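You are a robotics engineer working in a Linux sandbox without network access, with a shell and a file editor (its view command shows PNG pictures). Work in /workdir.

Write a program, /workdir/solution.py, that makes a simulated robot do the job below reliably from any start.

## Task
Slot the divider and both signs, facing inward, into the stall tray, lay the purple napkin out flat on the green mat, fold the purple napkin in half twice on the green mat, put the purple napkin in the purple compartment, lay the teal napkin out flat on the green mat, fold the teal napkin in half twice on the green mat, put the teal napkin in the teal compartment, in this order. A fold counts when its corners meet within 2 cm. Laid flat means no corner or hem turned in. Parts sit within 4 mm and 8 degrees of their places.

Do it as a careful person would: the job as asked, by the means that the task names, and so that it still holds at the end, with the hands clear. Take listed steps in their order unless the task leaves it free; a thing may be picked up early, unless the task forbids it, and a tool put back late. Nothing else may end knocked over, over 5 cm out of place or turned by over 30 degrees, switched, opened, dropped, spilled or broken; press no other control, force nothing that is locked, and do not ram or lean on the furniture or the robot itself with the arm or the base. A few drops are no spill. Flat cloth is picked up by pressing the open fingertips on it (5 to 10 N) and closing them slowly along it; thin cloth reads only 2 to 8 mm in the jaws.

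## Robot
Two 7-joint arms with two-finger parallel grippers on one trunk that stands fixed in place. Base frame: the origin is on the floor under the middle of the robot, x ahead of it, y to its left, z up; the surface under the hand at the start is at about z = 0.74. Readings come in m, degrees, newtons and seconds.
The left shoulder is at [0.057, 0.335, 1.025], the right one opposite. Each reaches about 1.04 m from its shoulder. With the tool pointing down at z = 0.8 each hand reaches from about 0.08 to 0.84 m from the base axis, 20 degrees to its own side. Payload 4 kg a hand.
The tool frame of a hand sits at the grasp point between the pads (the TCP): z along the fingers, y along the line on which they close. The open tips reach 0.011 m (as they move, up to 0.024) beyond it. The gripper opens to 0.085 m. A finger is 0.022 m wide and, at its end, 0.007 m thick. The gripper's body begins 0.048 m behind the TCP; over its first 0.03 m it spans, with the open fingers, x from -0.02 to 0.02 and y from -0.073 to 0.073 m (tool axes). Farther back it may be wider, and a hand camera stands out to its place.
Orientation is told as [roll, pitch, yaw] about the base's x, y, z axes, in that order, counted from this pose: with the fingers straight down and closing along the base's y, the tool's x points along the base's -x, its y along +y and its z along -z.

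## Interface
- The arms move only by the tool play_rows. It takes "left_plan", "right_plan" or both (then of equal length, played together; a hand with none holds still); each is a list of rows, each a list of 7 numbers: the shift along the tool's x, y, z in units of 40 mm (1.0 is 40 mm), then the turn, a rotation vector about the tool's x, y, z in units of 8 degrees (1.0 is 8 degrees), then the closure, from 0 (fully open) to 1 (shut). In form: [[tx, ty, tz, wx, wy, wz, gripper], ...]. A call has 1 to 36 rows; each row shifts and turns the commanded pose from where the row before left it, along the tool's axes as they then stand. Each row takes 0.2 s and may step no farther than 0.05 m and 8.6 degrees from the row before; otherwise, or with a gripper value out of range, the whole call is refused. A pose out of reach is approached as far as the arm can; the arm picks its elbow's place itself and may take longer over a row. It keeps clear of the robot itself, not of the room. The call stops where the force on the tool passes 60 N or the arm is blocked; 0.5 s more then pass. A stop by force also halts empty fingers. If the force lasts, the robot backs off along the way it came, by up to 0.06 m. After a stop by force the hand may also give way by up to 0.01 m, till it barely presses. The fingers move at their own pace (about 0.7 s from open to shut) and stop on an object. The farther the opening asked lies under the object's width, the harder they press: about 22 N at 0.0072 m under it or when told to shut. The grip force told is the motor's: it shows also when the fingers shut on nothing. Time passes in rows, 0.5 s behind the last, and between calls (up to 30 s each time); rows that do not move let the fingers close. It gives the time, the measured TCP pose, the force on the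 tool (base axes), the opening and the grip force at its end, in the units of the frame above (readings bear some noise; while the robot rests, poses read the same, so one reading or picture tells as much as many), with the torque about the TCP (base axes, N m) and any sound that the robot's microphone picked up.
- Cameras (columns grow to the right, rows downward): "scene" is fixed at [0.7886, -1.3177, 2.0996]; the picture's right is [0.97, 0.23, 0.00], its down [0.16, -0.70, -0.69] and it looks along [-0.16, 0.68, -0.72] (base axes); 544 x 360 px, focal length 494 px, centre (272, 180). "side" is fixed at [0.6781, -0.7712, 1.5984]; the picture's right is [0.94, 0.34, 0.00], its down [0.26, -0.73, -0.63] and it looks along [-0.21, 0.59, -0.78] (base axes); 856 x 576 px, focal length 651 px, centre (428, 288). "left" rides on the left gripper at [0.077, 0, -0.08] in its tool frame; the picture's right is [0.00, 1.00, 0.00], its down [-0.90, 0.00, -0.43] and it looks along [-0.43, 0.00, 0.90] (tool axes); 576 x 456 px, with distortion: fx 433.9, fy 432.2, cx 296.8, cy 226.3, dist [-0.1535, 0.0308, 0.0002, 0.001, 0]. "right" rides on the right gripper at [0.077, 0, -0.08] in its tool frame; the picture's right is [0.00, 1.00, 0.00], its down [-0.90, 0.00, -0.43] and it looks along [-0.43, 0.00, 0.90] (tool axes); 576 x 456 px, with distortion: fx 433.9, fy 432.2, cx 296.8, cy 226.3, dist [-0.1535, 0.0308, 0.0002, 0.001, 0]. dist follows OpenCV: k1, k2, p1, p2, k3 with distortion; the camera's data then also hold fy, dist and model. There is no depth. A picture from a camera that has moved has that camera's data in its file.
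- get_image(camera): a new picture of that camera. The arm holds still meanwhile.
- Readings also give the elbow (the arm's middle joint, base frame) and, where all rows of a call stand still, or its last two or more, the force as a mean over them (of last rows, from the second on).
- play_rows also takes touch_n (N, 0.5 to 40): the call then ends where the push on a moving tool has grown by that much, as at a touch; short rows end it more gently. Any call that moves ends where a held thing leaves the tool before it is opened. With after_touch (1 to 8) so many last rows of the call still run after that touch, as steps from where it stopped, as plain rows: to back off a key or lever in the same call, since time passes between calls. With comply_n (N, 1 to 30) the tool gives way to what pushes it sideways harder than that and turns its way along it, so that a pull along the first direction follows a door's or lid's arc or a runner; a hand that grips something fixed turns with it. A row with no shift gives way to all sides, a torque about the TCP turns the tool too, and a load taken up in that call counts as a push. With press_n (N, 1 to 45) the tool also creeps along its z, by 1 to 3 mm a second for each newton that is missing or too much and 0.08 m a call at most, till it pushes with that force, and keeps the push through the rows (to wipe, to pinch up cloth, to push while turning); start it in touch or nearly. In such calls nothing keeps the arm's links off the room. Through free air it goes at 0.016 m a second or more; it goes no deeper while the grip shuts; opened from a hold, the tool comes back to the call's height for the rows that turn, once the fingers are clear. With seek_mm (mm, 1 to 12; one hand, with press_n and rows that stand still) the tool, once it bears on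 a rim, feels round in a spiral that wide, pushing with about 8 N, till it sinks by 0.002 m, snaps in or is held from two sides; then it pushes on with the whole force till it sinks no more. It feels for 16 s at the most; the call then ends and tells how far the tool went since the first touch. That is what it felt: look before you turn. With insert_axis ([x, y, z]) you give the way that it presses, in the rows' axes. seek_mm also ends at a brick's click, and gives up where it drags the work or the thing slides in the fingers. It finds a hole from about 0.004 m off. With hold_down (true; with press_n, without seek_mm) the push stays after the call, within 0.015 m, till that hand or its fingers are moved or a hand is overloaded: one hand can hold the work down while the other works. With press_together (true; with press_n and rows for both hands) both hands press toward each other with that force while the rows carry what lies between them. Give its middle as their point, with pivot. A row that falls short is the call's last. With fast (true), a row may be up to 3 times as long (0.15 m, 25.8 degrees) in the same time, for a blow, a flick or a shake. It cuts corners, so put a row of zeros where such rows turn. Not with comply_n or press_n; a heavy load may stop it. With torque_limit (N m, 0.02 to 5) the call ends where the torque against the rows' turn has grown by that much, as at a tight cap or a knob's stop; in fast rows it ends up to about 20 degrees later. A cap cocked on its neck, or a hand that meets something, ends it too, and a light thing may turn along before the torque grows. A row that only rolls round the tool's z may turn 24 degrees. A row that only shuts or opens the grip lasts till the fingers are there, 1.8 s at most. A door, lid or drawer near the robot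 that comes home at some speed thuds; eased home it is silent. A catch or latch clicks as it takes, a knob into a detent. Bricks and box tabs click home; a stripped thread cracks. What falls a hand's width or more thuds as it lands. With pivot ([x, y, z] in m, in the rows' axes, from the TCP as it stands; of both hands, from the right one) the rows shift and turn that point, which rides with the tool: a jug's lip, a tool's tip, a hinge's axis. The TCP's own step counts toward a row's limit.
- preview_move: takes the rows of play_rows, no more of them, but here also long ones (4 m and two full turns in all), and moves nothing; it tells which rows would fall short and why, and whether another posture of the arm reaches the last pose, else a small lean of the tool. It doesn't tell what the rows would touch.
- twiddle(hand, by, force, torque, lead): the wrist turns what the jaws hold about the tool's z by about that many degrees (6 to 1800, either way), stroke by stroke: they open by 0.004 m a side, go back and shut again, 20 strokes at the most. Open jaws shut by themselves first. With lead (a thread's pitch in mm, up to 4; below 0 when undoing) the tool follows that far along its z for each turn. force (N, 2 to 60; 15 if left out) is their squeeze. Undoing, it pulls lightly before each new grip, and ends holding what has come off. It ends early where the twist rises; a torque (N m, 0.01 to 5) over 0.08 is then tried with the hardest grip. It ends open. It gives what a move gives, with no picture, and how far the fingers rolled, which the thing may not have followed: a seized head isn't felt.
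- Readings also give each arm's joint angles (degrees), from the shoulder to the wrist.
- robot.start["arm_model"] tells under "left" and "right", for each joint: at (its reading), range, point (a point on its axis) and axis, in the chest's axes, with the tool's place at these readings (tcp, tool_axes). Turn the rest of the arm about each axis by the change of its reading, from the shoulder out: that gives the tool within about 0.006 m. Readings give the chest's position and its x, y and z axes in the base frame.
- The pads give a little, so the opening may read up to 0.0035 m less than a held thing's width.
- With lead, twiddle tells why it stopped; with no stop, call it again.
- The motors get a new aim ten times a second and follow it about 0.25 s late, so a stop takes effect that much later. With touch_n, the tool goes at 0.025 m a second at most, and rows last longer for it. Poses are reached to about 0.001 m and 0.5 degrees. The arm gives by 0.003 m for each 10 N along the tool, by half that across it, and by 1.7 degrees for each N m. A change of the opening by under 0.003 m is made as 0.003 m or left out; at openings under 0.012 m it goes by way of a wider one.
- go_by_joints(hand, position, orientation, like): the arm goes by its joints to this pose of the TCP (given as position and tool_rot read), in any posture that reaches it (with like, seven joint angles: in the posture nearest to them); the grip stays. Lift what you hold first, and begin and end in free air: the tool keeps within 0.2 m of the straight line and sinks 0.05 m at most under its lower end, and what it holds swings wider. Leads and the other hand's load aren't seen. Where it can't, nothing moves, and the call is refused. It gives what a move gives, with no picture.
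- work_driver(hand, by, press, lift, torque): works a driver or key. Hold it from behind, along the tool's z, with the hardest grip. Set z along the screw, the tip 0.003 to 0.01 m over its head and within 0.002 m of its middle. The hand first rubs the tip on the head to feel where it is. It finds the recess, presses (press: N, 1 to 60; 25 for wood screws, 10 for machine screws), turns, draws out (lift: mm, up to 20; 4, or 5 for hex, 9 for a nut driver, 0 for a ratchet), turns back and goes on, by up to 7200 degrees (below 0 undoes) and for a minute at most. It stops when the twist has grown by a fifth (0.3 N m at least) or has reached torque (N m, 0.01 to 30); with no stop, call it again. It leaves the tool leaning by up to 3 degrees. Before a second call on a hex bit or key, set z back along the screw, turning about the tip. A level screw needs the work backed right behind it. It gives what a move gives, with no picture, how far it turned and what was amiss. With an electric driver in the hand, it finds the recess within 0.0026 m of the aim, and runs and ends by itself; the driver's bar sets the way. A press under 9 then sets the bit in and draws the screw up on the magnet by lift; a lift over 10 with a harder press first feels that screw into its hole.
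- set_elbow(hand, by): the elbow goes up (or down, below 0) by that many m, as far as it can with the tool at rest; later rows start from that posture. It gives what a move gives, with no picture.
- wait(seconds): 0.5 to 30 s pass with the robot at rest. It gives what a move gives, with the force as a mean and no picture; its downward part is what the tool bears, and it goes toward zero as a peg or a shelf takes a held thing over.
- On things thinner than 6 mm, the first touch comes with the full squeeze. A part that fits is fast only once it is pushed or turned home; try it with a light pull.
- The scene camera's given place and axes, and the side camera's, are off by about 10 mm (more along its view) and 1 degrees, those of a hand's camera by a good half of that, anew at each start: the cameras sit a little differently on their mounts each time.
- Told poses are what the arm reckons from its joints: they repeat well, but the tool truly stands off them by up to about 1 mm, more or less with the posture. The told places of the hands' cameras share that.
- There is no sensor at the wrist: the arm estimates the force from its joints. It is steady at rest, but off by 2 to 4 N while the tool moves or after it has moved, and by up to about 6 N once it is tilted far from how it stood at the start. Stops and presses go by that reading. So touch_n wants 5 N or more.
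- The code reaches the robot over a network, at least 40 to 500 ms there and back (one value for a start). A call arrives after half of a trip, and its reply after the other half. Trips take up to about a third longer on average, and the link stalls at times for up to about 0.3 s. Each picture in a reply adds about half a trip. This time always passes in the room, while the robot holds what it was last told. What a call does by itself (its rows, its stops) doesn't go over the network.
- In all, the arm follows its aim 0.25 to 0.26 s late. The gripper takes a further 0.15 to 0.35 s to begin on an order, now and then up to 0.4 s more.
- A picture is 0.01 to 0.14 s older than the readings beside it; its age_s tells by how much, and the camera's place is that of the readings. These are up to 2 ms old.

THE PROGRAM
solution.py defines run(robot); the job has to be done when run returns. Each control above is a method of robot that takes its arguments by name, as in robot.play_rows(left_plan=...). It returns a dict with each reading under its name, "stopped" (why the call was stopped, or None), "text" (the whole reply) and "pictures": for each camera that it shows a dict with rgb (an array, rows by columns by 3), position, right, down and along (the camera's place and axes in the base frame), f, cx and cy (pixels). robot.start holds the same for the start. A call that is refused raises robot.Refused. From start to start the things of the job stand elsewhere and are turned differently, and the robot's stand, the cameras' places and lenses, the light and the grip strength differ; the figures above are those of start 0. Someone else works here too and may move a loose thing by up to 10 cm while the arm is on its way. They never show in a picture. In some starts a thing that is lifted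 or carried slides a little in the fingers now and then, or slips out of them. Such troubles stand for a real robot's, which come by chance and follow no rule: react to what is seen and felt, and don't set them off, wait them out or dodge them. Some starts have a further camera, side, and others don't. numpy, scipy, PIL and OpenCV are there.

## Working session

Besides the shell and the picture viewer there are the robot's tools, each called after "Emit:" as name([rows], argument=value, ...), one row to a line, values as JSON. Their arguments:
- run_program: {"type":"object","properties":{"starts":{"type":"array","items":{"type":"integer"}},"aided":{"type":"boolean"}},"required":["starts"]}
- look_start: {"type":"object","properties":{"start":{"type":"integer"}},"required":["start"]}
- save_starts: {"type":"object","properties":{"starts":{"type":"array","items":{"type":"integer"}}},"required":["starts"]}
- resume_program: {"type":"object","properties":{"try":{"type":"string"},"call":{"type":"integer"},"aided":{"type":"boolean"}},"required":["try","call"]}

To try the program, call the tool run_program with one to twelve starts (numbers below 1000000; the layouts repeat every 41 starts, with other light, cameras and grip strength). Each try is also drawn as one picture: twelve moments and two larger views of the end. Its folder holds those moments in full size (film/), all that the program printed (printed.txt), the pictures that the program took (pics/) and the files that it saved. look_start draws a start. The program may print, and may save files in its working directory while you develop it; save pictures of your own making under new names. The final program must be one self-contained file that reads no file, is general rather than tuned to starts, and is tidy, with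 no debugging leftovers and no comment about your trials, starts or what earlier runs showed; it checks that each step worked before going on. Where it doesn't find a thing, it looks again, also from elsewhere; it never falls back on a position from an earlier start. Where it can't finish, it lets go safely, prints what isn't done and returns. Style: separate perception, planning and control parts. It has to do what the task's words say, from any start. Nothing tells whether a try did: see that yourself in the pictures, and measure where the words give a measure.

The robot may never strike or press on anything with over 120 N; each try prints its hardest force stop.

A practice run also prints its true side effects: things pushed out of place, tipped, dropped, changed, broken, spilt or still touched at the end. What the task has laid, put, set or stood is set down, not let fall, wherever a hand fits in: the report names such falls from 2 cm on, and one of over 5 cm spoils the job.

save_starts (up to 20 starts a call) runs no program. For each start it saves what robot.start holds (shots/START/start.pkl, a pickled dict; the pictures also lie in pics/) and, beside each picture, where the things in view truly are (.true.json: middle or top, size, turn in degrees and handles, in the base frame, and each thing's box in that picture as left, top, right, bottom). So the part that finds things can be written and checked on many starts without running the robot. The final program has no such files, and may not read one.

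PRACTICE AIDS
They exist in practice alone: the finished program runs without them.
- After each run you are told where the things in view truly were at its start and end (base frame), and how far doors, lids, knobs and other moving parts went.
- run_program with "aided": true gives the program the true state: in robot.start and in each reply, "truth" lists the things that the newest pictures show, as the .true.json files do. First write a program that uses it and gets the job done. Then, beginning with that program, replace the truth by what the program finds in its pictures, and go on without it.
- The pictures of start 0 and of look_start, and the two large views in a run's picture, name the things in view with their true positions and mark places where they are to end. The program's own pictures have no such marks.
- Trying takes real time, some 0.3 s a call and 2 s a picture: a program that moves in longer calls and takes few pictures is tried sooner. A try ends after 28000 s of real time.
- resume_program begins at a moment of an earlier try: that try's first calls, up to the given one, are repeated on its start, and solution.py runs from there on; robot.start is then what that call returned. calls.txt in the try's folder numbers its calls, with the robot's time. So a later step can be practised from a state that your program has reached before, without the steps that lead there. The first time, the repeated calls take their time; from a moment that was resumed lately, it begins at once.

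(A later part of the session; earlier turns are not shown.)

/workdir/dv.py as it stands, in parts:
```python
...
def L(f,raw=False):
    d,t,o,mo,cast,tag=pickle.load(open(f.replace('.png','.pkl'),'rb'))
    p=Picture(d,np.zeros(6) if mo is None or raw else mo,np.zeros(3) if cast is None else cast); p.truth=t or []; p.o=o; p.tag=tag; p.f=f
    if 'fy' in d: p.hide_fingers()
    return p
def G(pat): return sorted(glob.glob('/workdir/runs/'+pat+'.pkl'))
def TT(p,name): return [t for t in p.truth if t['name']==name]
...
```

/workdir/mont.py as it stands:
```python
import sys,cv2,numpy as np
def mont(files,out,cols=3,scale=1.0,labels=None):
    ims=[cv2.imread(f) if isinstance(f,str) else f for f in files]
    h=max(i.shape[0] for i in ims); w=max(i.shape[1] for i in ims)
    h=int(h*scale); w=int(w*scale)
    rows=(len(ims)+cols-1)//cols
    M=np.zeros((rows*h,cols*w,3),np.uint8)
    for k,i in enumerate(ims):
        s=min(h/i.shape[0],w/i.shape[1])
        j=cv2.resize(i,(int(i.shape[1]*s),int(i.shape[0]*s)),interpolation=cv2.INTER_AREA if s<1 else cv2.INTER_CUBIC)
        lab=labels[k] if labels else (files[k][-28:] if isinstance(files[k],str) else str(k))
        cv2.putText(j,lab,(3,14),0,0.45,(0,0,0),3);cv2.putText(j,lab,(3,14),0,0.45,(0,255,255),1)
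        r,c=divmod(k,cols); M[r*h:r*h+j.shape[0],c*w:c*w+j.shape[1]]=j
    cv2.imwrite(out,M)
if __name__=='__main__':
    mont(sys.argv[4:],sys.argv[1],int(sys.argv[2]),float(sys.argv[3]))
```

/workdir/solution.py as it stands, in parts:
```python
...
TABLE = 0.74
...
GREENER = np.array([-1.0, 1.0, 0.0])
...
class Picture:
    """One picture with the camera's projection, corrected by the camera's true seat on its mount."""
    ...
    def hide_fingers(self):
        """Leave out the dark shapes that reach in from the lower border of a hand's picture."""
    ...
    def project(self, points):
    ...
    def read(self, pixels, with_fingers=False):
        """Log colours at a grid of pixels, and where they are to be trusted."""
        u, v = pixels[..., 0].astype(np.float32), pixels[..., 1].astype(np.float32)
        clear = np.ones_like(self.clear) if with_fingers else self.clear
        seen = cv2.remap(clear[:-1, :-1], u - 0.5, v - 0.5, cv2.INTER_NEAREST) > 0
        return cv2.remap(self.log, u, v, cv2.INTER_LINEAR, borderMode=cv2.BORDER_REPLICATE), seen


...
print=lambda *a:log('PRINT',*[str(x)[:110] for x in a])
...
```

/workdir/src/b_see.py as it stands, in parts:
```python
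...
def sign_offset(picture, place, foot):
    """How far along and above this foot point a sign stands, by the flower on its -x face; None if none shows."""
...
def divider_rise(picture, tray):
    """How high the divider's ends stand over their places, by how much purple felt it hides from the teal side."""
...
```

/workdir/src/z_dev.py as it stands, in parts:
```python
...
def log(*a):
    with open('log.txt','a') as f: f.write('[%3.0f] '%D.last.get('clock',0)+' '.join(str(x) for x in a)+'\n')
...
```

Emit:
run_program(starts=[28,29,30,31,32,33,34,35,36,37,38,40], aided=true)

```text
start 28: the program ran to its end; ended at 930 s after 440 calls; force stops 0; side effects: none; picture: runs/039_start28/film.png
truly, at the start (base frame, m): plywood divider middle [0.718, -0.052, 0.767], turned -95.0 degrees; stall sign middle [0.678, 0.0, 0.776], turned -95.0 degrees; stall sign middle [0.67, -0.096, 0.776], turned -95.0 degrees; purple napkin middle [0.397, 0.333, 0.74], its own corners [[0.253, 0.469, 0.74], [0.261, 0.189, 0.74], [0.541, 0.197, 0.74], [0.533, 0.477, 0.74]], 100% lying open; green mat top [0.45, 0.015, 0.74], turned -90.0 degrees; purple compartment top [0.381, -0.32, 0.745], turned -90.0 degrees; teal napkin middle [0.72, 0.34, 0.74], its own corners [[0.58, 0.48, 0.74], [0.58, 0.2, 0.74], [0.86, 0.2, 0.74], [0.86, 0.48, 0.74]], 100% lying open; teal compartment top [0.572, -0.32, 0.745], turned -90.0 degrees; stall tray middle [0.485, -0.32, 0.757], turned -90.0 degrees; sign block middle [0.696, -0.05, 0.75], turned -95.0 degrees
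truly, at the end (base frame, m): plywood divider middle [0.473, -0.317, 0.767], turned -90.0 degrees; stall sign middle [0.676, -0.27, 0.79], turned -90.0 degrees; stall sign middle [0.676, -0.365, 0.79], turned -90.0 degrees; purple napkin middle [0.387, -0.331, 0.75], its own corners [[0.322, -0.277, 0.759], [0.329, -0.278, 0.745], [0.315, -0.276, 0.752], [0.327, -0.274, 0.75]], 20% lying open; green mat top [0.45, 0.015, 0.74], turned -90.0 degrees; purple compartment top [0.377, -0.316, 0.745], turned -90.0 degrees; teal napkin middle [0.578, -0.325, 0.749], its own corners [[0.503, -0.274, 0.748], [0.508, -0.273, 0.745], [0.502, -0.273, 0.746], [0.51, -0.268, 0.748]], 22% lying open; teal compartment top [0.568, -0.317, 0.745], turned -90.0 degrees; stall tray middle [0.482, -0.316, 0.757], turned -90.0 degrees

start 29: the program ran to its end; ended at 2286 s after 1231 calls; force stops 0; side effects: none; picture: runs/039_start29/film.png
truly, at the start (base frame, m): plywood divider middle [0.662, 0.005, 0.767], turned -90.0 degrees; stall sign middle [0.618, 0.053, 0.776], turned -90.0 degrees; stall sign middle [0.618, -0.043, 0.776], turned -90.0 degrees; purple napkin middle [0.37, 0.39, 0.74], its own corners [[0.23, 0.53, 0.74], [0.23, 0.25, 0.74], [0.51, 0.25, 0.74], [0.51, 0.53, 0.74]], 100% lying open; green mat top [0.4, 0.065, 0.74], turned -90.0 degrees; purple compartment top [0.33, -0.27, 0.745], turned -90.0 degrees; teal napkin middle [0.67, 0.39, 0.74], its own corners [[0.53, 0.53, 0.74], [0.53, 0.25, 0.74], [0.81, 0.25, 0.74], [0.81, 0.53, 0.74]], 100% lying open; teal compartment top [0.521, -0.27, 0.745], turned -90.0 degrees; stall tray middle [0.435, -0.27, 0.757], turned -90.0 degrees; sign block middle [0.64, 0.005, 0.75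], turned -90.0 degrees
truly, at the end (base frame, m): plywood divider middle [0.499, -0.261, 0.782], turned 93.0 degrees; stall sign middle [0.627, -0.222, 0.79], turned -90.0 degrees; stall sign middle [0.627, -0.318, 0.79], turned -90.0 degrees; purple napkin middle [0.341, -0.281, 0.749], its own corners [[0.273, -0.227, 0.747], [0.282, -0.226, 0.745], [0.276, -0.22, 0.748], [0.274, -0.228, 0.747]], 21% lying open; green mat top [0.4, 0.065, 0.74], turned -90.0 degrees; purple compartment top [0.329, -0.271, 0.745], turned -90.0 degrees; teal napkin middle [0.516, -0.283, 0.782], its own corners [[0.464, -0.303, 0.834], [0.462, -0.24, 0.774], [0.482, -0.21, 0.8], [0.474, -0.228, 0.807]], 16% lying open; teal compartment top [0.52, -0.27, 0.745], turned -90.0 degrees; stall tray middle [0.433, -0.27, 0.757], turned -90.0 degrees

start 30: the program ran to its end; ended at 2485 s after 1385 calls; force stops 0; side effects: none; picture: runs/039_start30/film.png
truly, at the start (base frame, m): plywood divider middle [0.662, -0.095, 0.767], turned -90.0 degrees; stall sign middle [0.618, -0.047, 0.776], turned -90.0 degrees; stall sign middle [0.618, -0.143, 0.776], turned -90.0 degrees; purple napkin middle [0.37, 0.29, 0.74], its own corners [[0.23, 0.43, 0.74], [0.23, 0.15, 0.74], [0.51, 0.15, 0.74], [0.51, 0.43, 0.74]], 100% lying open; green mat top [0.4, -0.035, 0.74], turned -90.0 degrees; purple compartment top [0.331, -0.37, 0.745], turned -90.0 degrees; teal napkin middle [0.67, 0.29, 0.74], its own corners [[0.53, 0.43, 0.74], [0.53, 0.15, 0.74], [0.81, 0.15, 0.74], [0.81, 0.43, 0.74]], 100% lying open; teal compartment top [0.522, -0.37, 0.745], turned -90.0 degrees; stall tray middle [0.435, -0.37, 0.757], turned -90.0 degrees; sign block middle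 [0.64, -0.095, 0.75], turned -90.0 degrees
truly, at the end (base frame, m): plywood divider middle [0.427, -0.358, 0.782], turned -90.0 degrees; stall sign middle [0.629, -0.322, 0.79], turned -90.0 degrees; stall sign middle [0.629, -0.418, 0.79], turned -90.0 degrees; purple napkin middle [0.341, -0.376, 0.75], its own corners [[0.282, -0.322, 0.748], [0.281, -0.322, 0.745], [0.279, -0.314, 0.75], [0.284, -0.319, 0.752]], 20% lying open; green mat top [0.4, -0.035, 0.74], turned -90.0 degrees; purple compartment top [0.331, -0.369, 0.745], turned -90.0 degrees; teal napkin middle [0.529, -0.377, 0.751], its own corners [[0.461, -0.322, 0.747], [0.468, -0.321, 0.745], [0.456, -0.319, 0.746], [0.469, -0.319, 0.746]], 22% lying open; teal compartment top [0.522, -0.37, 0.745], turned -90.0 degrees; stall tray middle [0.435, -0.369, 0.757], turned -90.0 degrees

start 31: the program ran to its end; ended at 1059 s after 506 calls; force stops 0; side effects: none; picture: runs/039_start31/film.png
truly, at the start (base frame, m): plywood divider middle [0.662, 0.005, 0.767], turned -90.0 degrees; stall sign middle [0.618, 0.053, 0.776], turned -90.0 degrees; stall sign middle [0.618, -0.043, 0.776], turned -90.0 degrees; purple napkin middle [0.37, 0.39, 0.74], its own corners [[0.23, 0.53, 0.74], [0.23, 0.25, 0.74], [0.51, 0.25, 0.74], [0.51, 0.53, 0.74]], 100% lying open; green mat top [0.4, 0.065, 0.74], turned -90.0 degrees; purple compartment top [0.33, -0.27, 0.745], turned -90.0 degrees; teal napkin middle [0.67, 0.39, 0.74], its own corners [[0.53, 0.53, 0.74], [0.53, 0.25, 0.74], [0.81, 0.25, 0.74], [0.81, 0.53, 0.74]], 100% lying open; teal compartment top [0.521, -0.27, 0.745], turned -90.0 degrees; stall tray middle [0.435, -0.27, 0.757], turned -90.0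 degrees
truly, at the end (base frame, m): plywood divider middle [0.426, -0.266, 0.767], turned -90.0 degrees; stall sign middle [0.63, -0.22, 0.79], turned -91.0 degrees; stall sign middle [0.629, -0.316, 0.79], turned -90.0 degrees; purple napkin middle [0.341, -0.275, 0.75], its own corners [[0.271, -0.225, 0.745], [0.282, -0.232, 0.75], [0.273, -0.222, 0.749], [0.274, -0.222, 0.748]], 21% lying open; green mat top [0.4, 0.065, 0.74], turned -90.0 degrees; purple compartment top [0.331, -0.265, 0.745], turned -91.0 degrees; teal napkin middle [0.532, -0.277, 0.75], its own corners [[0.467, -0.225, 0.749], [0.468, -0.227, 0.745], [0.468, -0.219, 0.746], [0.475, -0.22, 0.753]], 20% lying open; teal compartment top [0.522, -0.266, 0.745], turned -91.0 degrees; stall tray middle [0.435, -0.266, 0.757], turned -91.0 degrees

start 32: the program ran to its end; ended at 3321 s after 1779 calls; force stops 1, the hardest at 60 N; side effects: none; picture: runs/039_start32/film.png
truly, at the start (base frame, m): plywood divider middle [0.662, -0.095, 0.767], turned -90.0 degrees; stall sign middle [0.618, -0.047, 0.776], turned -90.0 degrees; stall sign middle [0.618, -0.143, 0.776], turned -90.0 degrees; purple napkin middle [0.37, 0.29, 0.74], its own corners [[0.23, 0.43, 0.74], [0.23, 0.15, 0.74], [0.51, 0.15, 0.74], [0.51, 0.43, 0.74]], 100% lying open; green mat top [0.4, -0.035, 0.74], turned -90.0 degrees; purple compartment top [0.331, -0.37, 0.745], turned -90.0 degrees; teal napkin middle [0.67, 0.29, 0.74], its own corners [[0.53, 0.43, 0.74], [0.53, 0.15, 0.74], [0.81, 0.15, 0.74], [0.81, 0.43, 0.74]], 100% lying open; teal compartment top [0.522, -0.37, 0.745], turned -90.0 degrees; sign block middle [0.64, -0.095, 0.75], turned -90.0 degrees; stall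 tray middle [0.435, -0.37, 0.757], turned -90.0 degrees
truly, at the end (base frame, m): plywood divider middle [0.597, -0.12, 0.762], turned -93.0 degrees; stall sign middle [0.574, -0.07, 0.776], turned -93.0 degrees; stall sign middle [0.568, -0.165, 0.776], turned -94.0 degrees; purple napkin middle [0.338, -0.378, 0.751], its own corners [[0.268, -0.329, 0.75], [0.278, -0.327, 0.745], [0.27, -0.326, 0.745], [0.278, -0.324, 0.746]], 21% lying open; green mat top [0.4, -0.035, 0.74], turned -90.0 degrees; purple compartment top [0.331, -0.37, 0.745], turned -90.0 degrees; teal napkin middle [0.524, -0.377, 0.752], its own corners [[0.465, -0.334, 0.746], [0.465, -0.332, 0.745], [0.459, -0.326, 0.75], [0.467, -0.329, 0.761]], 20% lying open; teal compartment top [0.522, -0.37, 0.745], turned -90.0 degrees; stall tray middle [0.435, -0.37, 0.757], turned -90.0 degrees

start 33: the program ran to its end; ended at 990 s after 490 calls; force stops 0; side effects: none; picture: runs/039_start33/film.png
truly, at the start (base frame, m): plywood divider middle [0.662, -0.095, 0.767], turned -90.0 degrees; stall sign middle [0.618, -0.047, 0.776], turned -90.0 degrees; stall sign middle [0.618, -0.143, 0.776], turned -90.0 degrees; purple napkin middle [0.37, 0.29, 0.74], its own corners [[0.23, 0.43, 0.74], [0.23, 0.15, 0.74], [0.51, 0.15, 0.74], [0.51, 0.43, 0.74]], 100% lying open; green mat top [0.4, -0.035, 0.74], turned -90.0 degrees; purple compartment top [0.33, -0.37, 0.745], turned -90.0 degrees; teal napkin middle [0.67, 0.29, 0.74], its own corners [[0.53, 0.43, 0.74], [0.53, 0.15, 0.74], [0.81, 0.15, 0.74], [0.81, 0.43, 0.74]], 100% lying open; teal compartment top [0.521, -0.37, 0.745], turned -90.0 degrees; sign block middle [0.64, -0.095, 0.75], turned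 -90.0 degrees; stall tray middle [0.435, -0.37, 0.757], turned -90.0 degrees
truly, at the end (base frame, m): plywood divider middle [0.425, -0.369, 0.767], turned 90.0 degrees; stall sign middle [0.628, -0.321, 0.79], turned -90.0 degrees; stall sign middle [0.628, -0.417, 0.79], turned -90.0 degrees; purple napkin middle [0.334, -0.37, 0.752], its own corners [[0.275, -0.326, 0.756], [0.281, -0.323, 0.745], [0.27, -0.314, 0.75], [0.279, -0.322, 0.745]], 19% lying open; green mat top [0.4, -0.035, 0.74], turned -90.0 degrees; purple compartment top [0.329, -0.368, 0.745], turned -90.0 degrees; teal napkin middle [0.53, -0.376, 0.75], its own corners [[0.466, -0.318, 0.758], [0.473, -0.322, 0.745], [0.465, -0.316, 0.753], [0.464, -0.325, 0.751]], 21% lying open; teal compartment top [0.52, -0.369, 0.745], turned -90.0 degrees; stall tray middle [0.434, -0.369, 0.757], turned -90.0 degrees

start 34: the program ran to its end; ended at 1286 s after 585 calls; force stops 0; side effects: none; picture: runs/039_start34/film.png
truly, at the start (base frame, m): plywood divider middle [0.662, -0.095, 0.767], turned -90.0 degrees; stall sign middle [0.618, -0.047, 0.776], turned -90.0 degrees; stall sign middle [0.618, -0.143, 0.776], turned -90.0 degrees; purple napkin middle [0.37, 0.29, 0.74], its own corners [[0.23, 0.43, 0.74], [0.23, 0.15, 0.74], [0.51, 0.15, 0.74], [0.51, 0.43, 0.74]], 100% lying open; green mat top [0.4, -0.035, 0.74], turned -90.0 degrees; purple compartment top [0.33, -0.37, 0.745], turned -90.0 degrees; teal napkin middle [0.67, 0.29, 0.74], its own corners [[0.53, 0.43, 0.74], [0.53, 0.15, 0.74], [0.81, 0.15, 0.74], [0.81, 0.43, 0.74]], 100% lying open; teal compartment top [0.521, -0.37, 0.745], turned -90.0 degrees; stall tray middle [0.435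, -0.37, 0.757], turned -90.0 degrees; sign block middle [0.64, -0.095, 0.75], turned -90.0 degrees
truly, at the end (base frame, m): plywood divider middle [0.537, -0.36, 0.762], turned -87.0 degrees; stall sign middle [0.631, -0.32, 0.79], turned -90.0 degrees; stall sign middle [0.631, -0.416, 0.79], turned -90.0 degrees; purple napkin middle [0.383, -0.002, 0.742], its own corners [[0.244, 0.129, 0.74], [0.256, -0.148, 0.74], [0.489, -0.052, 0.74], [0.52, 0.13, 0.762]], 89% lying open; green mat top [0.4, -0.035, 0.74], turned -90.0 degrees; purple compartment top [0.333, -0.369, 0.745], turned -90.0 degrees; teal napkin middle [0.67, 0.29, 0.74], its own corners [[0.53, 0.43, 0.74], [0.53, 0.15, 0.74], [0.81, 0.15, 0.74], [0.81, 0.43, 0.74]], 100% lying open; teal compartment top [0.524, -0.369, 0.745], turned -90.0 degrees; stall tray middle [0.437, -0.369, 0.757], turned -90.0 degrees

start 35: the program ran to its end; ended at 1427 s after 645 calls; force stops 1, the hardest at 60 N; side effects: none; picture: runs/039_start35/film.png
truly, at the start (base frame, m): plywood divider middle [0.662, -0.095, 0.767], turned -90.0 degrees; stall sign middle [0.618, -0.047, 0.776], turned -90.0 degrees; stall sign middle [0.618, -0.143, 0.776], turned -90.0 degrees; purple napkin middle [0.37, 0.29, 0.74], its own corners [[0.23, 0.43, 0.74], [0.23, 0.15, 0.74], [0.51, 0.15, 0.74], [0.51, 0.43, 0.74]], 100% lying open; green mat top [0.4, -0.035, 0.74], turned -90.0 degrees; purple compartment top [0.331, -0.37, 0.745], turned -90.0 degrees; teal napkin middle [0.67, 0.29, 0.74], its own corners [[0.53, 0.43, 0.74], [0.53, 0.15, 0.74], [0.81, 0.15, 0.74], [0.81, 0.43, 0.74]], 100% lying open; teal compartment top [0.522, -0.37, 0.745], turned -90.0 degrees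; sign block middle [0.64, -0.095, 0.75], turned -90.0 degrees; stall tray middle [0.435, -0.37, 0.757], turned -90.0 degrees
truly, at the end (base frame, m): plywood divider middle [0.424, -0.367, 0.767], turned -90.0 degrees; stall sign middle [0.578, -0.301, 0.763], turned -55.0 degrees; stall sign middle [0.626, -0.415, 0.79], turned -90.0 degrees; purple napkin middle [0.334, -0.376, 0.752], its own corners [[0.27, -0.324, 0.748], [0.277, -0.324, 0.745], [0.277, -0.317, 0.749], [0.275, -0.321, 0.75]], 20% lying open; green mat top [0.4, -0.035, 0.74], turned -90.0 degrees; purple compartment top [0.328, -0.367, 0.745], turned -90.0 degrees; teal napkin middle [0.526, -0.375, 0.753], its own corners [[0.464, -0.32, 0.749], [0.47, -0.321, 0.745], [0.463, -0.317, 0.751], [0.468, -0.318, 0.747]], 20% lying open; teal compartment top [0.519, -0.367, 0.745], turned -90.0 degrees; stall tray middle [0.433, -0.367, 0.757], turned -90.0 degrees

start 36: the program ran to its end; ended at 1260 s after 595 calls; force stops 0; side effects: none; picture: runs/039_start36/film.png
truly, at the start (base frame, m): plywood divider middle [0.662, -0.095, 0.767], turned -90.0 degrees; stall sign middle [0.618, -0.047, 0.776], turned -90.0 degrees; stall sign middle [0.618, -0.143, 0.776], turned -90.0 degrees; purple napkin middle [0.37, 0.29, 0.74], its own corners [[0.23, 0.43, 0.74], [0.23, 0.15, 0.74], [0.51, 0.15, 0.74], [0.51, 0.43, 0.74]], 100% lying open; green mat top [0.4, -0.035, 0.74], turned -90.0 degrees; purple compartment top [0.33, -0.37, 0.745], turned -90.0 degrees; teal napkin middle [0.67, 0.29, 0.74], its own corners [[0.53, 0.43, 0.74], [0.53, 0.15, 0.74], [0.81, 0.15, 0.74], [0.81, 0.43, 0.74]], 100% lying open; teal compartment top [0.521, -0.37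, 0.745], turned -90.0 degrees; sign block middle [0.64, -0.095, 0.75], turned -90.0 degrees; stall tray middle [0.435, -0.37, 0.757], turned -90.0 degrees
truly, at the end (base frame, m): plywood divider middle [0.422, -0.368, 0.767], turned -89.0 degrees; stall sign middle [0.625, -0.316, 0.79], turned -90.0 degrees; stall sign middle [0.626, -0.412, 0.79], turned -89.0 degrees; purple napkin middle [0.337, -0.378, 0.75], its own corners [[0.269, -0.325, 0.762], [0.27, -0.33, 0.745], [0.269, -0.321, 0.745], [0.279, -0.323, 0.757]], 21% lying open; green mat top [0.4, -0.035, 0.74], turned -90.0 degrees; purple compartment top [0.327, -0.368, 0.745], turned -89.0 degrees; teal napkin middle [0.529, -0.377, 0.751], its own corners [[0.455, -0.324, 0.746], [0.464, -0.324, 0.745], [0.46, -0.32, 0.746], [0.459, -0.322, 0.746]], 21% lying open; teal compartment top [0.518, -0.366, 0.745], turned -89.0 degrees; stall tray middle [0.431, -0.367, 0.757], turned -89.0 degrees

start 37: the program ran to its end; ended at 841 s after 408 calls; force stops 0; side effects: none; picture: runs/039_start37/film.png
truly, at the start (base frame, m): plywood divider middle [0.662, -0.095, 0.767], turned -90.0 degrees; stall sign middle [0.618, -0.047, 0.776], turned -90.0 degrees; stall sign middle [0.618, -0.143, 0.776], turned -90.0 degrees; purple napkin middle [0.37, 0.29, 0.74], its own corners [[0.23, 0.43, 0.74], [0.23, 0.15, 0.74], [0.51, 0.15, 0.74], [0.51, 0.43, 0.74]], 100% lying open; green mat top [0.4, -0.035, 0.74], turned -90.0 degrees; purple compartment top [0.331, -0.37, 0.745], turned -90.0 degrees; teal napkin middle [0.67, 0.29, 0.74], its own corners [[0.53, 0.43, 0.74], [0.53, 0.15, 0.74], [0.81, 0.15, 0.74], [0.81, 0.43, 0.74]], 100% lying open; teal compartment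 top [0.522, -0.37, 0.745], turned -90.0 degrees; stall tray middle [0.435, -0.37, 0.757], turned -90.0 degrees; sign block middle [0.64, -0.095, 0.75], turned -90.0 degrees
truly, at the end (base frame, m): plywood divider middle [0.425, -0.369, 0.767], turned -90.0 degrees; stall sign middle [0.628, -0.319, 0.79], turned -90.0 degrees; stall sign middle [0.628, -0.416, 0.79], turned -90.0 degrees; purple napkin middle [0.34, -0.375, 0.751], its own corners [[0.279, -0.323, 0.751], [0.28, -0.327, 0.748], [0.277, -0.319, 0.75], [0.284, -0.321, 0.752]], 21% lying open; green mat top [0.4, -0.035, 0.74], turned -90.0 degrees; purple compartment top [0.329, -0.368, 0.745], turned -90.0 degrees; teal napkin middle [0.528, -0.374, 0.751], its own corners [[0.465, -0.318, 0.746], [0.467, -0.319, 0.745], [0.466, -0.315, 0.752], [0.47, -0.315, 0.748]], 21% lying open; teal compartment top [0.52, -0.368, 0.745], turned -90.0 degrees; stall tray middle [0.433, -0.368, 0.757], turned -90.0 degrees

start 38: the program ran to its end; ended at 2089 s after 869 calls; force stops 0; side effects: none; picture: runs/039_start38/film.png
truly, at the start (base frame, m): plywood divider middle [0.662, -0.095, 0.767], turned -90.0 degrees; stall sign middle [0.618, -0.047, 0.776], turned -90.0 degrees; stall sign middle [0.618, -0.143, 0.776], turned -90.0 degrees; purple napkin middle [0.37, 0.29, 0.74], its own corners [[0.23, 0.43, 0.74], [0.23, 0.15, 0.74], [0.51, 0.15, 0.74], [0.51, 0.43, 0.74]], 100% lying open; green mat top [0.4, -0.035, 0.74], turned -90.0 degrees; purple compartment top [0.33, -0.37, 0.745], turned -90.0 degrees; teal napkin middle [0.67, 0.29, 0.74], its own corners [[0.53, 0.43, 0.74], [0.53, 0.15, 0.74], [0.81, 0.15, 0.74], [0.81, 0.43, 0.74]], 100%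 lying open; teal compartment top [0.521, -0.37, 0.745], turned -90.0 degrees; sign block middle [0.64, -0.095, 0.75], turned -90.0 degrees; stall tray middle [0.435, -0.37, 0.757], turned -90.0 degrees
truly, at the end (base frame, m): plywood divider middle [0.426, -0.368, 0.767], turned -91.0 degrees; stall sign middle [0.535, -0.206, 0.741], turned -94.0 degrees; stall sign middle [0.629, -0.417, 0.79], turned -91.0 degrees; purple napkin middle [0.341, -0.372, 0.751], its own corners [[0.277, -0.317, 0.746], [0.28, -0.324, 0.745], [0.28, -0.309, 0.754], [0.28, -0.317, 0.749]], 21% lying open; green mat top [0.4, -0.035, 0.74], turned -90.0 degrees; purple compartment top [0.33, -0.366, 0.745], turned -91.0 degrees; teal napkin middle [0.531, -0.375, 0.751], its own corners [[0.472, -0.319, 0.751], [0.473, -0.324, 0.745], [0.47, -0.312, 0.753], [0.476, -0.318, 0.755]], 20% lying open; teal compartment top [0.521, -0.368, 0.745], turned -91.0 degrees; stall tray middle [0.435, -0.367, 0.757], turned -91.0 degrees

start 40: the program ran to its end; ended at 2399 s after 1279 calls; force stops 0; side effects: none; picture: runs/039_start40/film.png
truly, at the start (base frame, m): plywood divider middle [0.662, -0.095, 0.767], turned -90.0 degrees; stall sign middle [0.618, -0.047, 0.776], turned -90.0 degrees; stall sign middle [0.618, -0.143, 0.776], turned -90.0 degrees; purple napkin middle [0.37, 0.29, 0.74], its own corners [[0.23, 0.43, 0.74], [0.23, 0.15, 0.74], [0.51, 0.15, 0.74], [0.51, 0.43, 0.74]], 100% lying open; green mat top [0.4, -0.035, 0.74], turned -90.0 degrees; purple compartment top [0.33, -0.37, 0.745], turned -90.0 degrees; teal napkin middle [0.67, 0.29, 0.74], its own corners [[0.53, 0.43, 0.74], [0.53, 0.15, 0.74], [0.81, 0.15, 0.74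], [0.81, 0.43, 0.74]], 100% lying open; teal compartment top [0.521, -0.37, 0.745], turned -90.0 degrees; sign block middle [0.64, -0.095, 0.75], turned -90.0 degrees; stall tray middle [0.435, -0.37, 0.757], turned -90.0 degrees
truly, at the end (base frame, m): plywood divider middle [0.52, -0.363, 0.762], turned -99.0 degrees; stall sign middle [0.597, -0.318, 0.764], turned -91.0 degrees; stall sign middle [0.627, -0.408, 0.79], turned -91.0 degrees; purple napkin middle [0.337, -0.363, 0.751], its own corners [[0.271, -0.311, 0.747], [0.276, -0.311, 0.745], [0.276, -0.303, 0.751], [0.275, -0.312, 0.747]], 20% lying open; green mat top [0.4, -0.035, 0.74], turned -90.0 degrees; purple compartment top [0.329, -0.355, 0.745], turned -91.0 degrees; teal napkin middle [0.529, -0.357, 0.763], its own corners [[0.461, -0.311, 0.745], [0.466, -0.301, 0.745], [0.462, -0.296, 0.745], [0.476, -0.292, 0.745]], 21% lying open; teal compartment top [0.52, -0.358, 0.745], turned -91.0 degrees; stall tray middle [0.433, -0.357, 0.757], turned -91.0 degrees
```

```bash
cd /workdir; cat > pl.sh <<'E'
r=$1; shift
for s in "$@"; do echo "== $s"; sed '/LAY_OUT purple/,$d' runs/${r}_start$s/log.txt | grep -v "fit_tray\|fit_block\|find_block\|fit_napkin\|cal \|END\|induced\|sign_offset.*None\|divider_rise.*None\|left the tool\|lower to 7[67]\|on mat" | sed 's/array//g; s/  */ /g; s/np\.\(True\|False\)_/\1/; s/[(),'"'"']//g; s/lean \[0. 0. 0.\]//; s/Trying again: the//' | cut -c1-${W:-150} | head -${N:-40}; done
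E
N=26 bash pl.sh 039 29 30 34; python cl.py 039
```

```text
== 29
[104] DROP divider 0.29
[114] divider_rise 065_ri [-18.1 -18.8]
[116] divider_rise 067_ri [-17.7 -18.2]
[133] FOUND 075 0.00 None []
[165] end_offset 095 -9.7 [-0.7 1.9 0. ] 0
[169] over right 0 [-1. 13. -1.] tilt 3
[175] lower to 740 short 18.2 [0.7 0.6 1.6]
[189] end_offset 114 5.6 [ 0.3 11.9 0. ] 0
[193] over right 0 [-1. 6. -1.] tilt 4
[200] lower to 740 short 13.6 [0.1 0.2 1.9]
[215] end_offset 133 -2.8 [0.3 5.9 0. ] 0
[219] over right 0 [-2. 9. 1.] tilt 4
[225] lower to 740 short 15.8 [0.7 0.3 -0.3]
[241] end_offset 152 -0.2 [0.3 8.9 0. ] 0
[244] over right 0 [-1. 8. -1.] tilt 3
[251] lower to 740 short 21.7 [0.2 -0.4 1.2]
[254] PRINT  divider does not go into its slot.
[275] divider_rise 173_ri [-17.7 -18.4]
[276] divider_rise 175_ri [-17.8 -18.5]
[293] FOUND 183 0.15 [ 512.9 -265.1 786.3] n [1.0 0.01 0.0] [[ 514. -263. 782.] yaw -90.0 tilt 10 [0.745 0.819]]
[293] catches 66 [r 4 28 270 51]
[315] close right True w 4.0 of 4.0 lean [-0.1 -0. 0. ] tips z 50.5
[349] close left True w 43.9 of 44.0  tips z -1.6
[386] end_offset 221 -13.6 [ 0.3 -1.1 0. ] 0
[390] over right 0.0 [-2. 13. -2.] tilt 3
[397] lower to 740 short 14.9 [1.1 -0.6 0.0]
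== 30
[ 96] DROP divider 0.43
[109] divider_rise 059_ri [-20.1 -20.3]
[110] divider_rise 061_ri [-19.9 -20.3]
[128] FOUND 069 0.67 [ 578.4 -160.7 741.7] n [-0.06 0.01 -1.0] [[ 579. -162. 742.] yaw -89.0 tilt 90 [0.74 0.744]]
[128] catches 18 [r 44 68 270 -1]
[146] close right True w 43.9 of 44.0 lean [ 1.8 -0.1 0. ] tips z -1.4
[179] close left True w 43.9 of 44.0  tips z -2.2
[216] end_offset 107 -5.5 [ 0. 0.5 -0. ] 180
[220] over right 0.0 [ 1. 10. -1.] tilt 177
[227] lower to 740 short 18.2 [-2.1 -1.9 3.2]
[243] end_offset 126 1.7 [-0. 5.5 -0. ] 180
[247] over right 0.0 [-0. 7. 3.] tilt 177
[254] lower to 740 short 19.9 [-1.3 -1.1 0.9]
[269] end_offset 145 0.0 [-0. 4.5 -0. ] 180
[273] over right 0.0 [-0. 8. -0.] tilt 177
[280] lower to 740 short 17.6 [-1.3 -1.5 1.0]
[295] end_offset 164 1.8 [-1. 5.5 -0. ] 180
[299] over right 0.0 [-0. 7. -1.] tilt 177
[306] lower to 740 short 21.6 [-1.6 -0.5 1.2]
[309] PRINT  divider does not go into its slot.
[331] divider_rise 185_ri [-20.1 -20.3]
[332] divider_rise 187_ri [-19.8 -20.2]
[350] FOUND 195 0.15 [ 515.1 -362.7 781.9] n [-1.0 -0.0 -0.01] [[ 515. -363. 782.] yaw -90.0 tilt 170 [0.745 0.819]]
[350] catches 66 [r 4 28 270 47]
[367] close right True w 4.0 of 4.0 lean [-0.4 -0. 0. ] tips z 46.5
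[401] close left True w 43.9 of 44.0  tips z -2.3
== 34
[124] DROP divider 0.25
[137] divider_rise 066_ri [-19.9 -19.9]
[139] divider_rise 068_ri [-19.6 -19.8]
[158] FOUND 076 0.61 [ 640.8 -100.5 775.5] n [-0.26 0.0 -0.97] [[642. -97. 762.] yaw -90.0 tilt 90 [0.76 0.764]]
[158] catches 0 []
[176] SLIDE [ 640.8 -100.5 775.5] [-120. 0. 0.]
[176] PRINT re was no room for the fingers at the fallen divider.
[188] divider_rise 086_ri [-19.6 -19.8]
[190] divider_rise 088_ri [-19.8 -20.1]
[209] FOUND 096 0.98 [542.5 -97.2 766.5] n [-0.09 0.03 -1.0] [[541. -98. 762.] yaw -92.0 tilt 90 [0.76 0.764]]
[209] catches 66 [r 44 68 268 17]
[228] close right True w 44.0 of 44.0 lean [ 5. -1.9 0. ] tips z 15.8
[263] close left True w 44.0 of 44.0  tips z -1.9
[304] end_offset 134 1.1 [0.2 3.4 0. ] 180
[309] over right 0.0 [-0. 5. -0.] tilt 176
[331] end_offset 151 -0.5 [-0.8 2.4 0. ] 180
[336] over right 0.0 [-0. 6. -1.] tilt 176
[344] lower to 740 short 13.7 [1.0 -0.8 2.3]
[361] end_offset 170 3.2 [-0.8 4.4 0. ] 180
[366] over right 0.0 [-0. 5. 2.] tilt 176
[374] lower to 740 short 14.0 [1.2 -1.8 1.0]
[390] end_offset 189 1.9 [0.2 3.4 0. ] 180
[395] over right 0.0 [ 1. 5. -1.] tilt 177
[403] lower to 740 short 13.6 [1.3 -2.0 0.3]
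[407] PRINT  divider does not go into its slot.
[430] divider_rise 210_ri [-19.8 -20. ]
 s28p w2.0,1.7 F1 3 | w2.0 G16[16] >60 G14[2] | w2.0 G16[3]
 s28t w1.7,2.0 F1 1 | w2.0 G12[13] | G13[11] w2.0 G9[10]
 s29p w1.6,2.0 F1 5 | w2.3 G18[18] >60 G8[11] | w2.0 G9[11]
 s29t w2.0,2.0 F1 1 | w2.0 G10[12] | w1.6 G101[75](-3,-61,95)(-8,5,34)(7,36,70)(4,18,66) !TROUBLE the right hand does not get to where it is sent
 s30p w2.0,1.6 F1 4 | w2.0 G9[12] | w2.0 G19[19] >60 G9[12]
 s30t w1.6,2.0 F1 1 | w2.0 G8[7] | w2.0 G12[8]
 s31p w2.1,2.1 F1 4 | w2.1 G10[11] | w2.1 G22[17](-9,-9,5)(7,4,5)(0,2,5)(2,3,6) >60 G14[10]
 s31t w2.1,2.1 F1 2 | w2.1 G20[21] !stop 485 stopped in row 11 (right hand): the held thing left >60 G7[4] | w2.1 G12[11]
 s32p w1.5,1.5 F1 1 | w2.0 G13[16] >60 G6[7] | w2.0 G11[10]
 s32t w1.5,2.0 F1 1 | w2.0 G10[9] | w1.5 G26[18](-8,-12,7)(9,6,5)(-1,3,6)(0,1,6) >43 G14[21] >56 G16[7]
 s33p w1.9,1.5 F1 2 | w1.9 G11[12] | w1.9 G43[40](-15,-19,5)(-4,-9,5)(7,14,5)(13,14,5) >60 G24[31](-8,-10,8)(4,-6,5)(-1,8,5)(7,7,7) !stop 398 stopped in row 5 (right hand): the held thing left  >60 G18[25] >60 G15[7]
 s33t w1.5,1.5 F1 5 | !stop 455 stopped in row 3 (right hand): the held thing left  w2.3 G9[13] | w1.9 G17[12] >60 G15[4]
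 s34p
 s35p w1.5,2.0 F1 1 | w2.4 G8[7] | w2.0 G13[15] !stop 559 stopped in row 3 (right hand): the held thing left  >60 G9[7]
 s35t w1.5,1.5 F1 1 | w2.0 G12[11] | w2.0 G17[18] !stop 639 stopped in row 3 (right hand): the held thing left  >60 G10[5]
 s36p w1.5,1.5 F1 1 | w1.9 G9[9] | w1.9 G12[14] !stop 520 stopped in row 4 (right hand): the held thing left  >60 G17[1]
 s36t w1.9,1.5 F1 4 | w1.9 G10[12] | w1.9 G9[7]
 s37p w1.6,1.9 F1 3 | w1.9 G10[11] | w1.6 G21[18](-7,-11,6)(2,1,5)(-1,5,6)(6,4,6) >60 G8[9]
 s37t w1.6,1.9 F1 3 | w1.9 G12[9] | w1.6 G20[17] >60 G8[6]
 s38p w4.0,3.2 F1 3 | w2.5 G10[10] | w2.0 G15[15] >60 G17[10]
 s38t w1.5,2.7 F1 4 | w2.5 G11[10] | w2.0 G14[14] >60 G14[7]
 s40p w1.6,1.9 F1 3 | w1.9 G12[12] | w1.9 G20[21] >60 G10[12]
 s40t w1.6,1.6 F1 1 | w1.9 G16[9] | w1.6
```

```bash
cd /workdir && python mont.py v/a.png 3 0.8 runs/039_start29/095_ri*.png runs/039_start30/107_ri*.png runs/039_start34/134_ri*.png; for s in 35 38; do echo == $s; sed -n '/DROP first/,/DROP second/p' runs/039_start$s/log.txt | grep -v "fit_tray\|fit_block\|find_block\|sign_offset.*None\|left the tool" | sed 's/array//g; s/  */ /g; s/np\.\(True\|False\)_/\1/; s/[(),'"'"']//g; s/Trying again: the//' | cut -c1-170 | head -34; done
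```

```text
== 35
[325] DROP first sign 0.59
[325] PRINT Trying again: induced.
[357] FOUND 184 0.11 [ 617.9 -219.7 780.4] n [1.0 0.02 -0.01] [[ 620. -220. 777.] yaw -90.0 tilt 48 [0.731 0.824]]
[357] catches 66 [r 2 26 271 62]
[372] close right True w 2.4 of 2.0 lean [0.3 0. 0. ] tips z 61.9
[397] on mat 199 [ 402.4 -124.2 227.2] True [ 402. -123. 741.] yaw 136.0 tilt 90 [0.74 0.742]
[408] close left True w 72.0 of 72.0 lean [0. 0. 0.] tips z -6.8
[437] over right 0.0 [-1. -1. -2.] tilt 1
[440] lower to 756 short 5.6 [2.2 2.2 -1.0]
[446] sign_offset 223_ri [-0. -0.3]
[446] SEAT first sign [0. 0. 0.] -90.0 0
[486] DROP second sign 0.95
== 38
[882] DROP first sign 0.44
[882] PRINT Trying again: induced.
[917] FOUND 397 0.80 [ 587. -187. 753.] n [0.36 0.01 -0.93] [[ 585. -187. 753.] yaw -89.0 tilt 113 [0.74 0.766]]
[917] catches 10 [r 72 85 180 2]
[936] close right True w 72.0 of 72.0 lean [0. 0. 0.] tips z -6.9
[960] on mat 412 [ 400.8 -113.2 179.7] False [ 400. -113. 741.] yaw -90.0 tilt 90 [0.74 0.742]
[973] close left True w 72.0 of 72.0 lean [0. 0. 0.] tips z -8.1
[1012] over right 0.0 [ 1. -4. 1.] tilt 0
[1016] lower to 756 short 3.9 [-1.6 2.4 2.2]
[1023] sign_offset 437_ri [0.6 1.2]
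[1023] SEAT first sign [0.8 1.4 0. ] -91.0 0
[1069] DROP second sign 0.79
```

View /workdir/v/a.png

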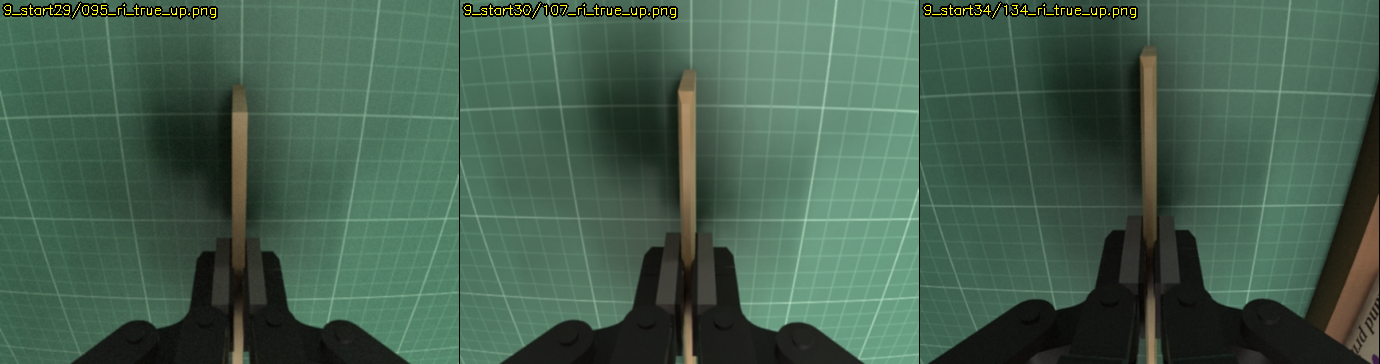

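```bash
cd /workdir && cat dv.py | head -30; cat > t_eo.py <<'E'
import glob,pickle,numpy as np,cv2
from solution import *
np.set_printoptions(suppress=True,precision=2,linewidth=220)
def load(f):
    d,truth,last,mount,cast,tag=pickle.load(open(f,'rb')); p=Picture(d,mount,cast); p.hide_fingers(); return p,truth,last,tag
if __name__=='__main__':
  for f in sorted(glob.glob('runs/039_start*/*true_up.pkl'))[::9]:
    p,truth,last,tag=load(f)
    if tag!='divider': continue
    t=[t for t in truth if 'divider' in t['name']][0]; c=np.array(t['centre']); tcp=np.array(last['right_position'])
    ys=np.arange(-0.012,0.02,0.002)
    pts=np.array([[tcp[0],c[1]+0.0915+y,TABLE+0.044] for y in ys])
    log,_=p.read(p.project(pts)[None]); print(f[9:22],'R',log[0,:,0]-log[0,0,0]); print('      G-R      ',log[0]@GREENER)
E
python t_eo.py
```

```text
import sys,time,os,pickle,glob
exec(open('/workdir/src/a_head.py').read()+open('/workdir/src/b_see.py').read()+open('/workdir/src/c_plan.py').read())
from mont import mont
np.set_printoptions(suppress=True,linewidth=200,precision=1)
def L(f,raw=False):
    d,t,o,mo,cast,tag=pickle.load(open(f.replace('.png','.pkl'),'rb'))
    p=Picture(d,np.zeros(6) if mo is None or raw else mo,np.zeros(3) if cast is None else cast); p.truth=t or []; p.o=o; p.tag=tag; p.f=f
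    if 'fy' in d: p.hide_fingers()
    return p
def G(pat): return sorted(glob.glob('/workdir/runs/'+pat+'.pkl'))
def TT(p,name): return [t for t in p.truth if t['name']==name]
def TP(p,name):
    t=TT(p,name)
    if not t: return None
    t=t[0]
    if 'napkin' in name:
        k=np.array(t['own_corners'])[:,:2]; d=k[3]-k[0]+k[2]-k[1]; return Place(*k.mean(0),np.degrees(np.arctan2(d[1],d[0])))
    return Place(*t.get('centre',t.get('top'))[:2],(t['yaw']+180)%180-90)
def perr(p,t): return None if p is None else np.array([(p.x-t.x)*1000,(p.y-t.y)*1000,p.yaw-t.yaw])
def draw(p,sets=(),z=1,gain=1):
    im=cv2.resize(np.clip(p.rgb[...,::-1]*gain,0,255).astype(np.uint8),None,fx=z,fy=z,interpolation=cv2.INTER_CUBIC)
    for pts,c in sets:
        for u in pts: cv2.circle(im,tuple(int(round(v)) for v in (u+0.5)*z-0.5),1,c,-1)
    return im
_cal={}
def LC(f):
    """with a fresh calibration"""
    p=L(f); r=os.path.dirname(f); h=os.path.basename(f)[4:6]
    if h in('le','ri'):
        if (r,h) not in _cal:
```

```bash
cd /workdir && rm -f log.txt; cat > t_eo.py <<'E'
from dv import *
np.set_printoptions(precision=2)
for f in G('039_start*/*true_up')[::12]:
    p=L(f)
    if p.tag!='divider': continue
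    t=TT(p,'plywood divider')[0]; c=np.array(t['centre']); tcp=np.array(p.o['right_position'])
    ys=np.arange(-0.006,0.014,0.0015)
    pts=np.array([[tcp[0],c[1]+0.0915+y,TABLE+0.044] for y in ys])
    log,_=p.read(p.project(pts)[None]); print(f[18:29],'R',log[0,:,0]-log[0,0,0], 'end at %.1f'%((c[1]+0.0915-tcp[1])*1000)); print('         G-R ',log[0]@GREENER)
E
python t_eo.py
```

```text
start28/107 R [ 0.    0.   -0.04 -0.01 -0.11 -0.4  -0.4  -0.37 -0.38 -0.61 -0.75 -0.62 -0.63 -0.65] end at 59.6
         G-R  [-0.16 -0.16 -0.16 -0.16 -0.14 -0.1  -0.08 -0.07 -0.06  0.08  0.28  0.27  0.29  0.31]
start29/466 R [ 0.    0.05  0.08  0.08  0.09 -0.28 -0.38 -0.42 -0.55 -0.67 -0.56 -0.52 -0.54 -0.55] end at 67.8
         G-R  [-0.14 -0.14 -0.15 -0.14 -0.13 -0.08 -0.04 -0.    0.14  0.25  0.29  0.26  0.28  0.3 ]
start30/126 R [ 0.    0.    0.02  0.03 -0.03 -0.01 -0.34 -0.31 -0.57 -0.72 -0.65 -0.59 -0.59 -0.46] end at 67.3
         G-R  [-0.16 -0.16 -0.15 -0.16 -0.16 -0.16 -0.06 -0.03  0.13  0.3   0.29  0.28  0.29  0.29]
start31/107 R [ 0.    0.02  0.02 -0.   -0.02 -0.35 -0.39 -0.39 -0.62 -0.72 -0.67 -0.63 -0.61 -0.49] end at 60.3
         G-R  [-0.18 -0.16 -0.16 -0.16 -0.16 -0.11 -0.06 -0.03  0.09  0.28  0.29  0.29  0.31  0.28]
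start38/207 R [ 0.    0.    0.03  0.01  0.05 -0.02 -0.33 -0.31 -0.33 -0.45 -0.56 -0.5  -0.37 -0.47] end at 62.6
         G-R  [-0.14 -0.14 -0.15 -0.14 -0.15 -0.14 -0.07 -0.05 -0.02  0.06  0.26  0.27  0.27  0.28]
start40/362 R [ 0.    0.02  0.02 -0.04 -0.03 -0.38 -0.38 -0.39 -0.69 -0.64 -0.6  -0.6  -0.5  -0.57] end at 61.2
         G-R  [-0.16 -0.16 -0.14 -0.17 -0.16 -0.06 -0.06 -0.03  0.21  0.28  0.27  0.28  0.29  0.29]
```

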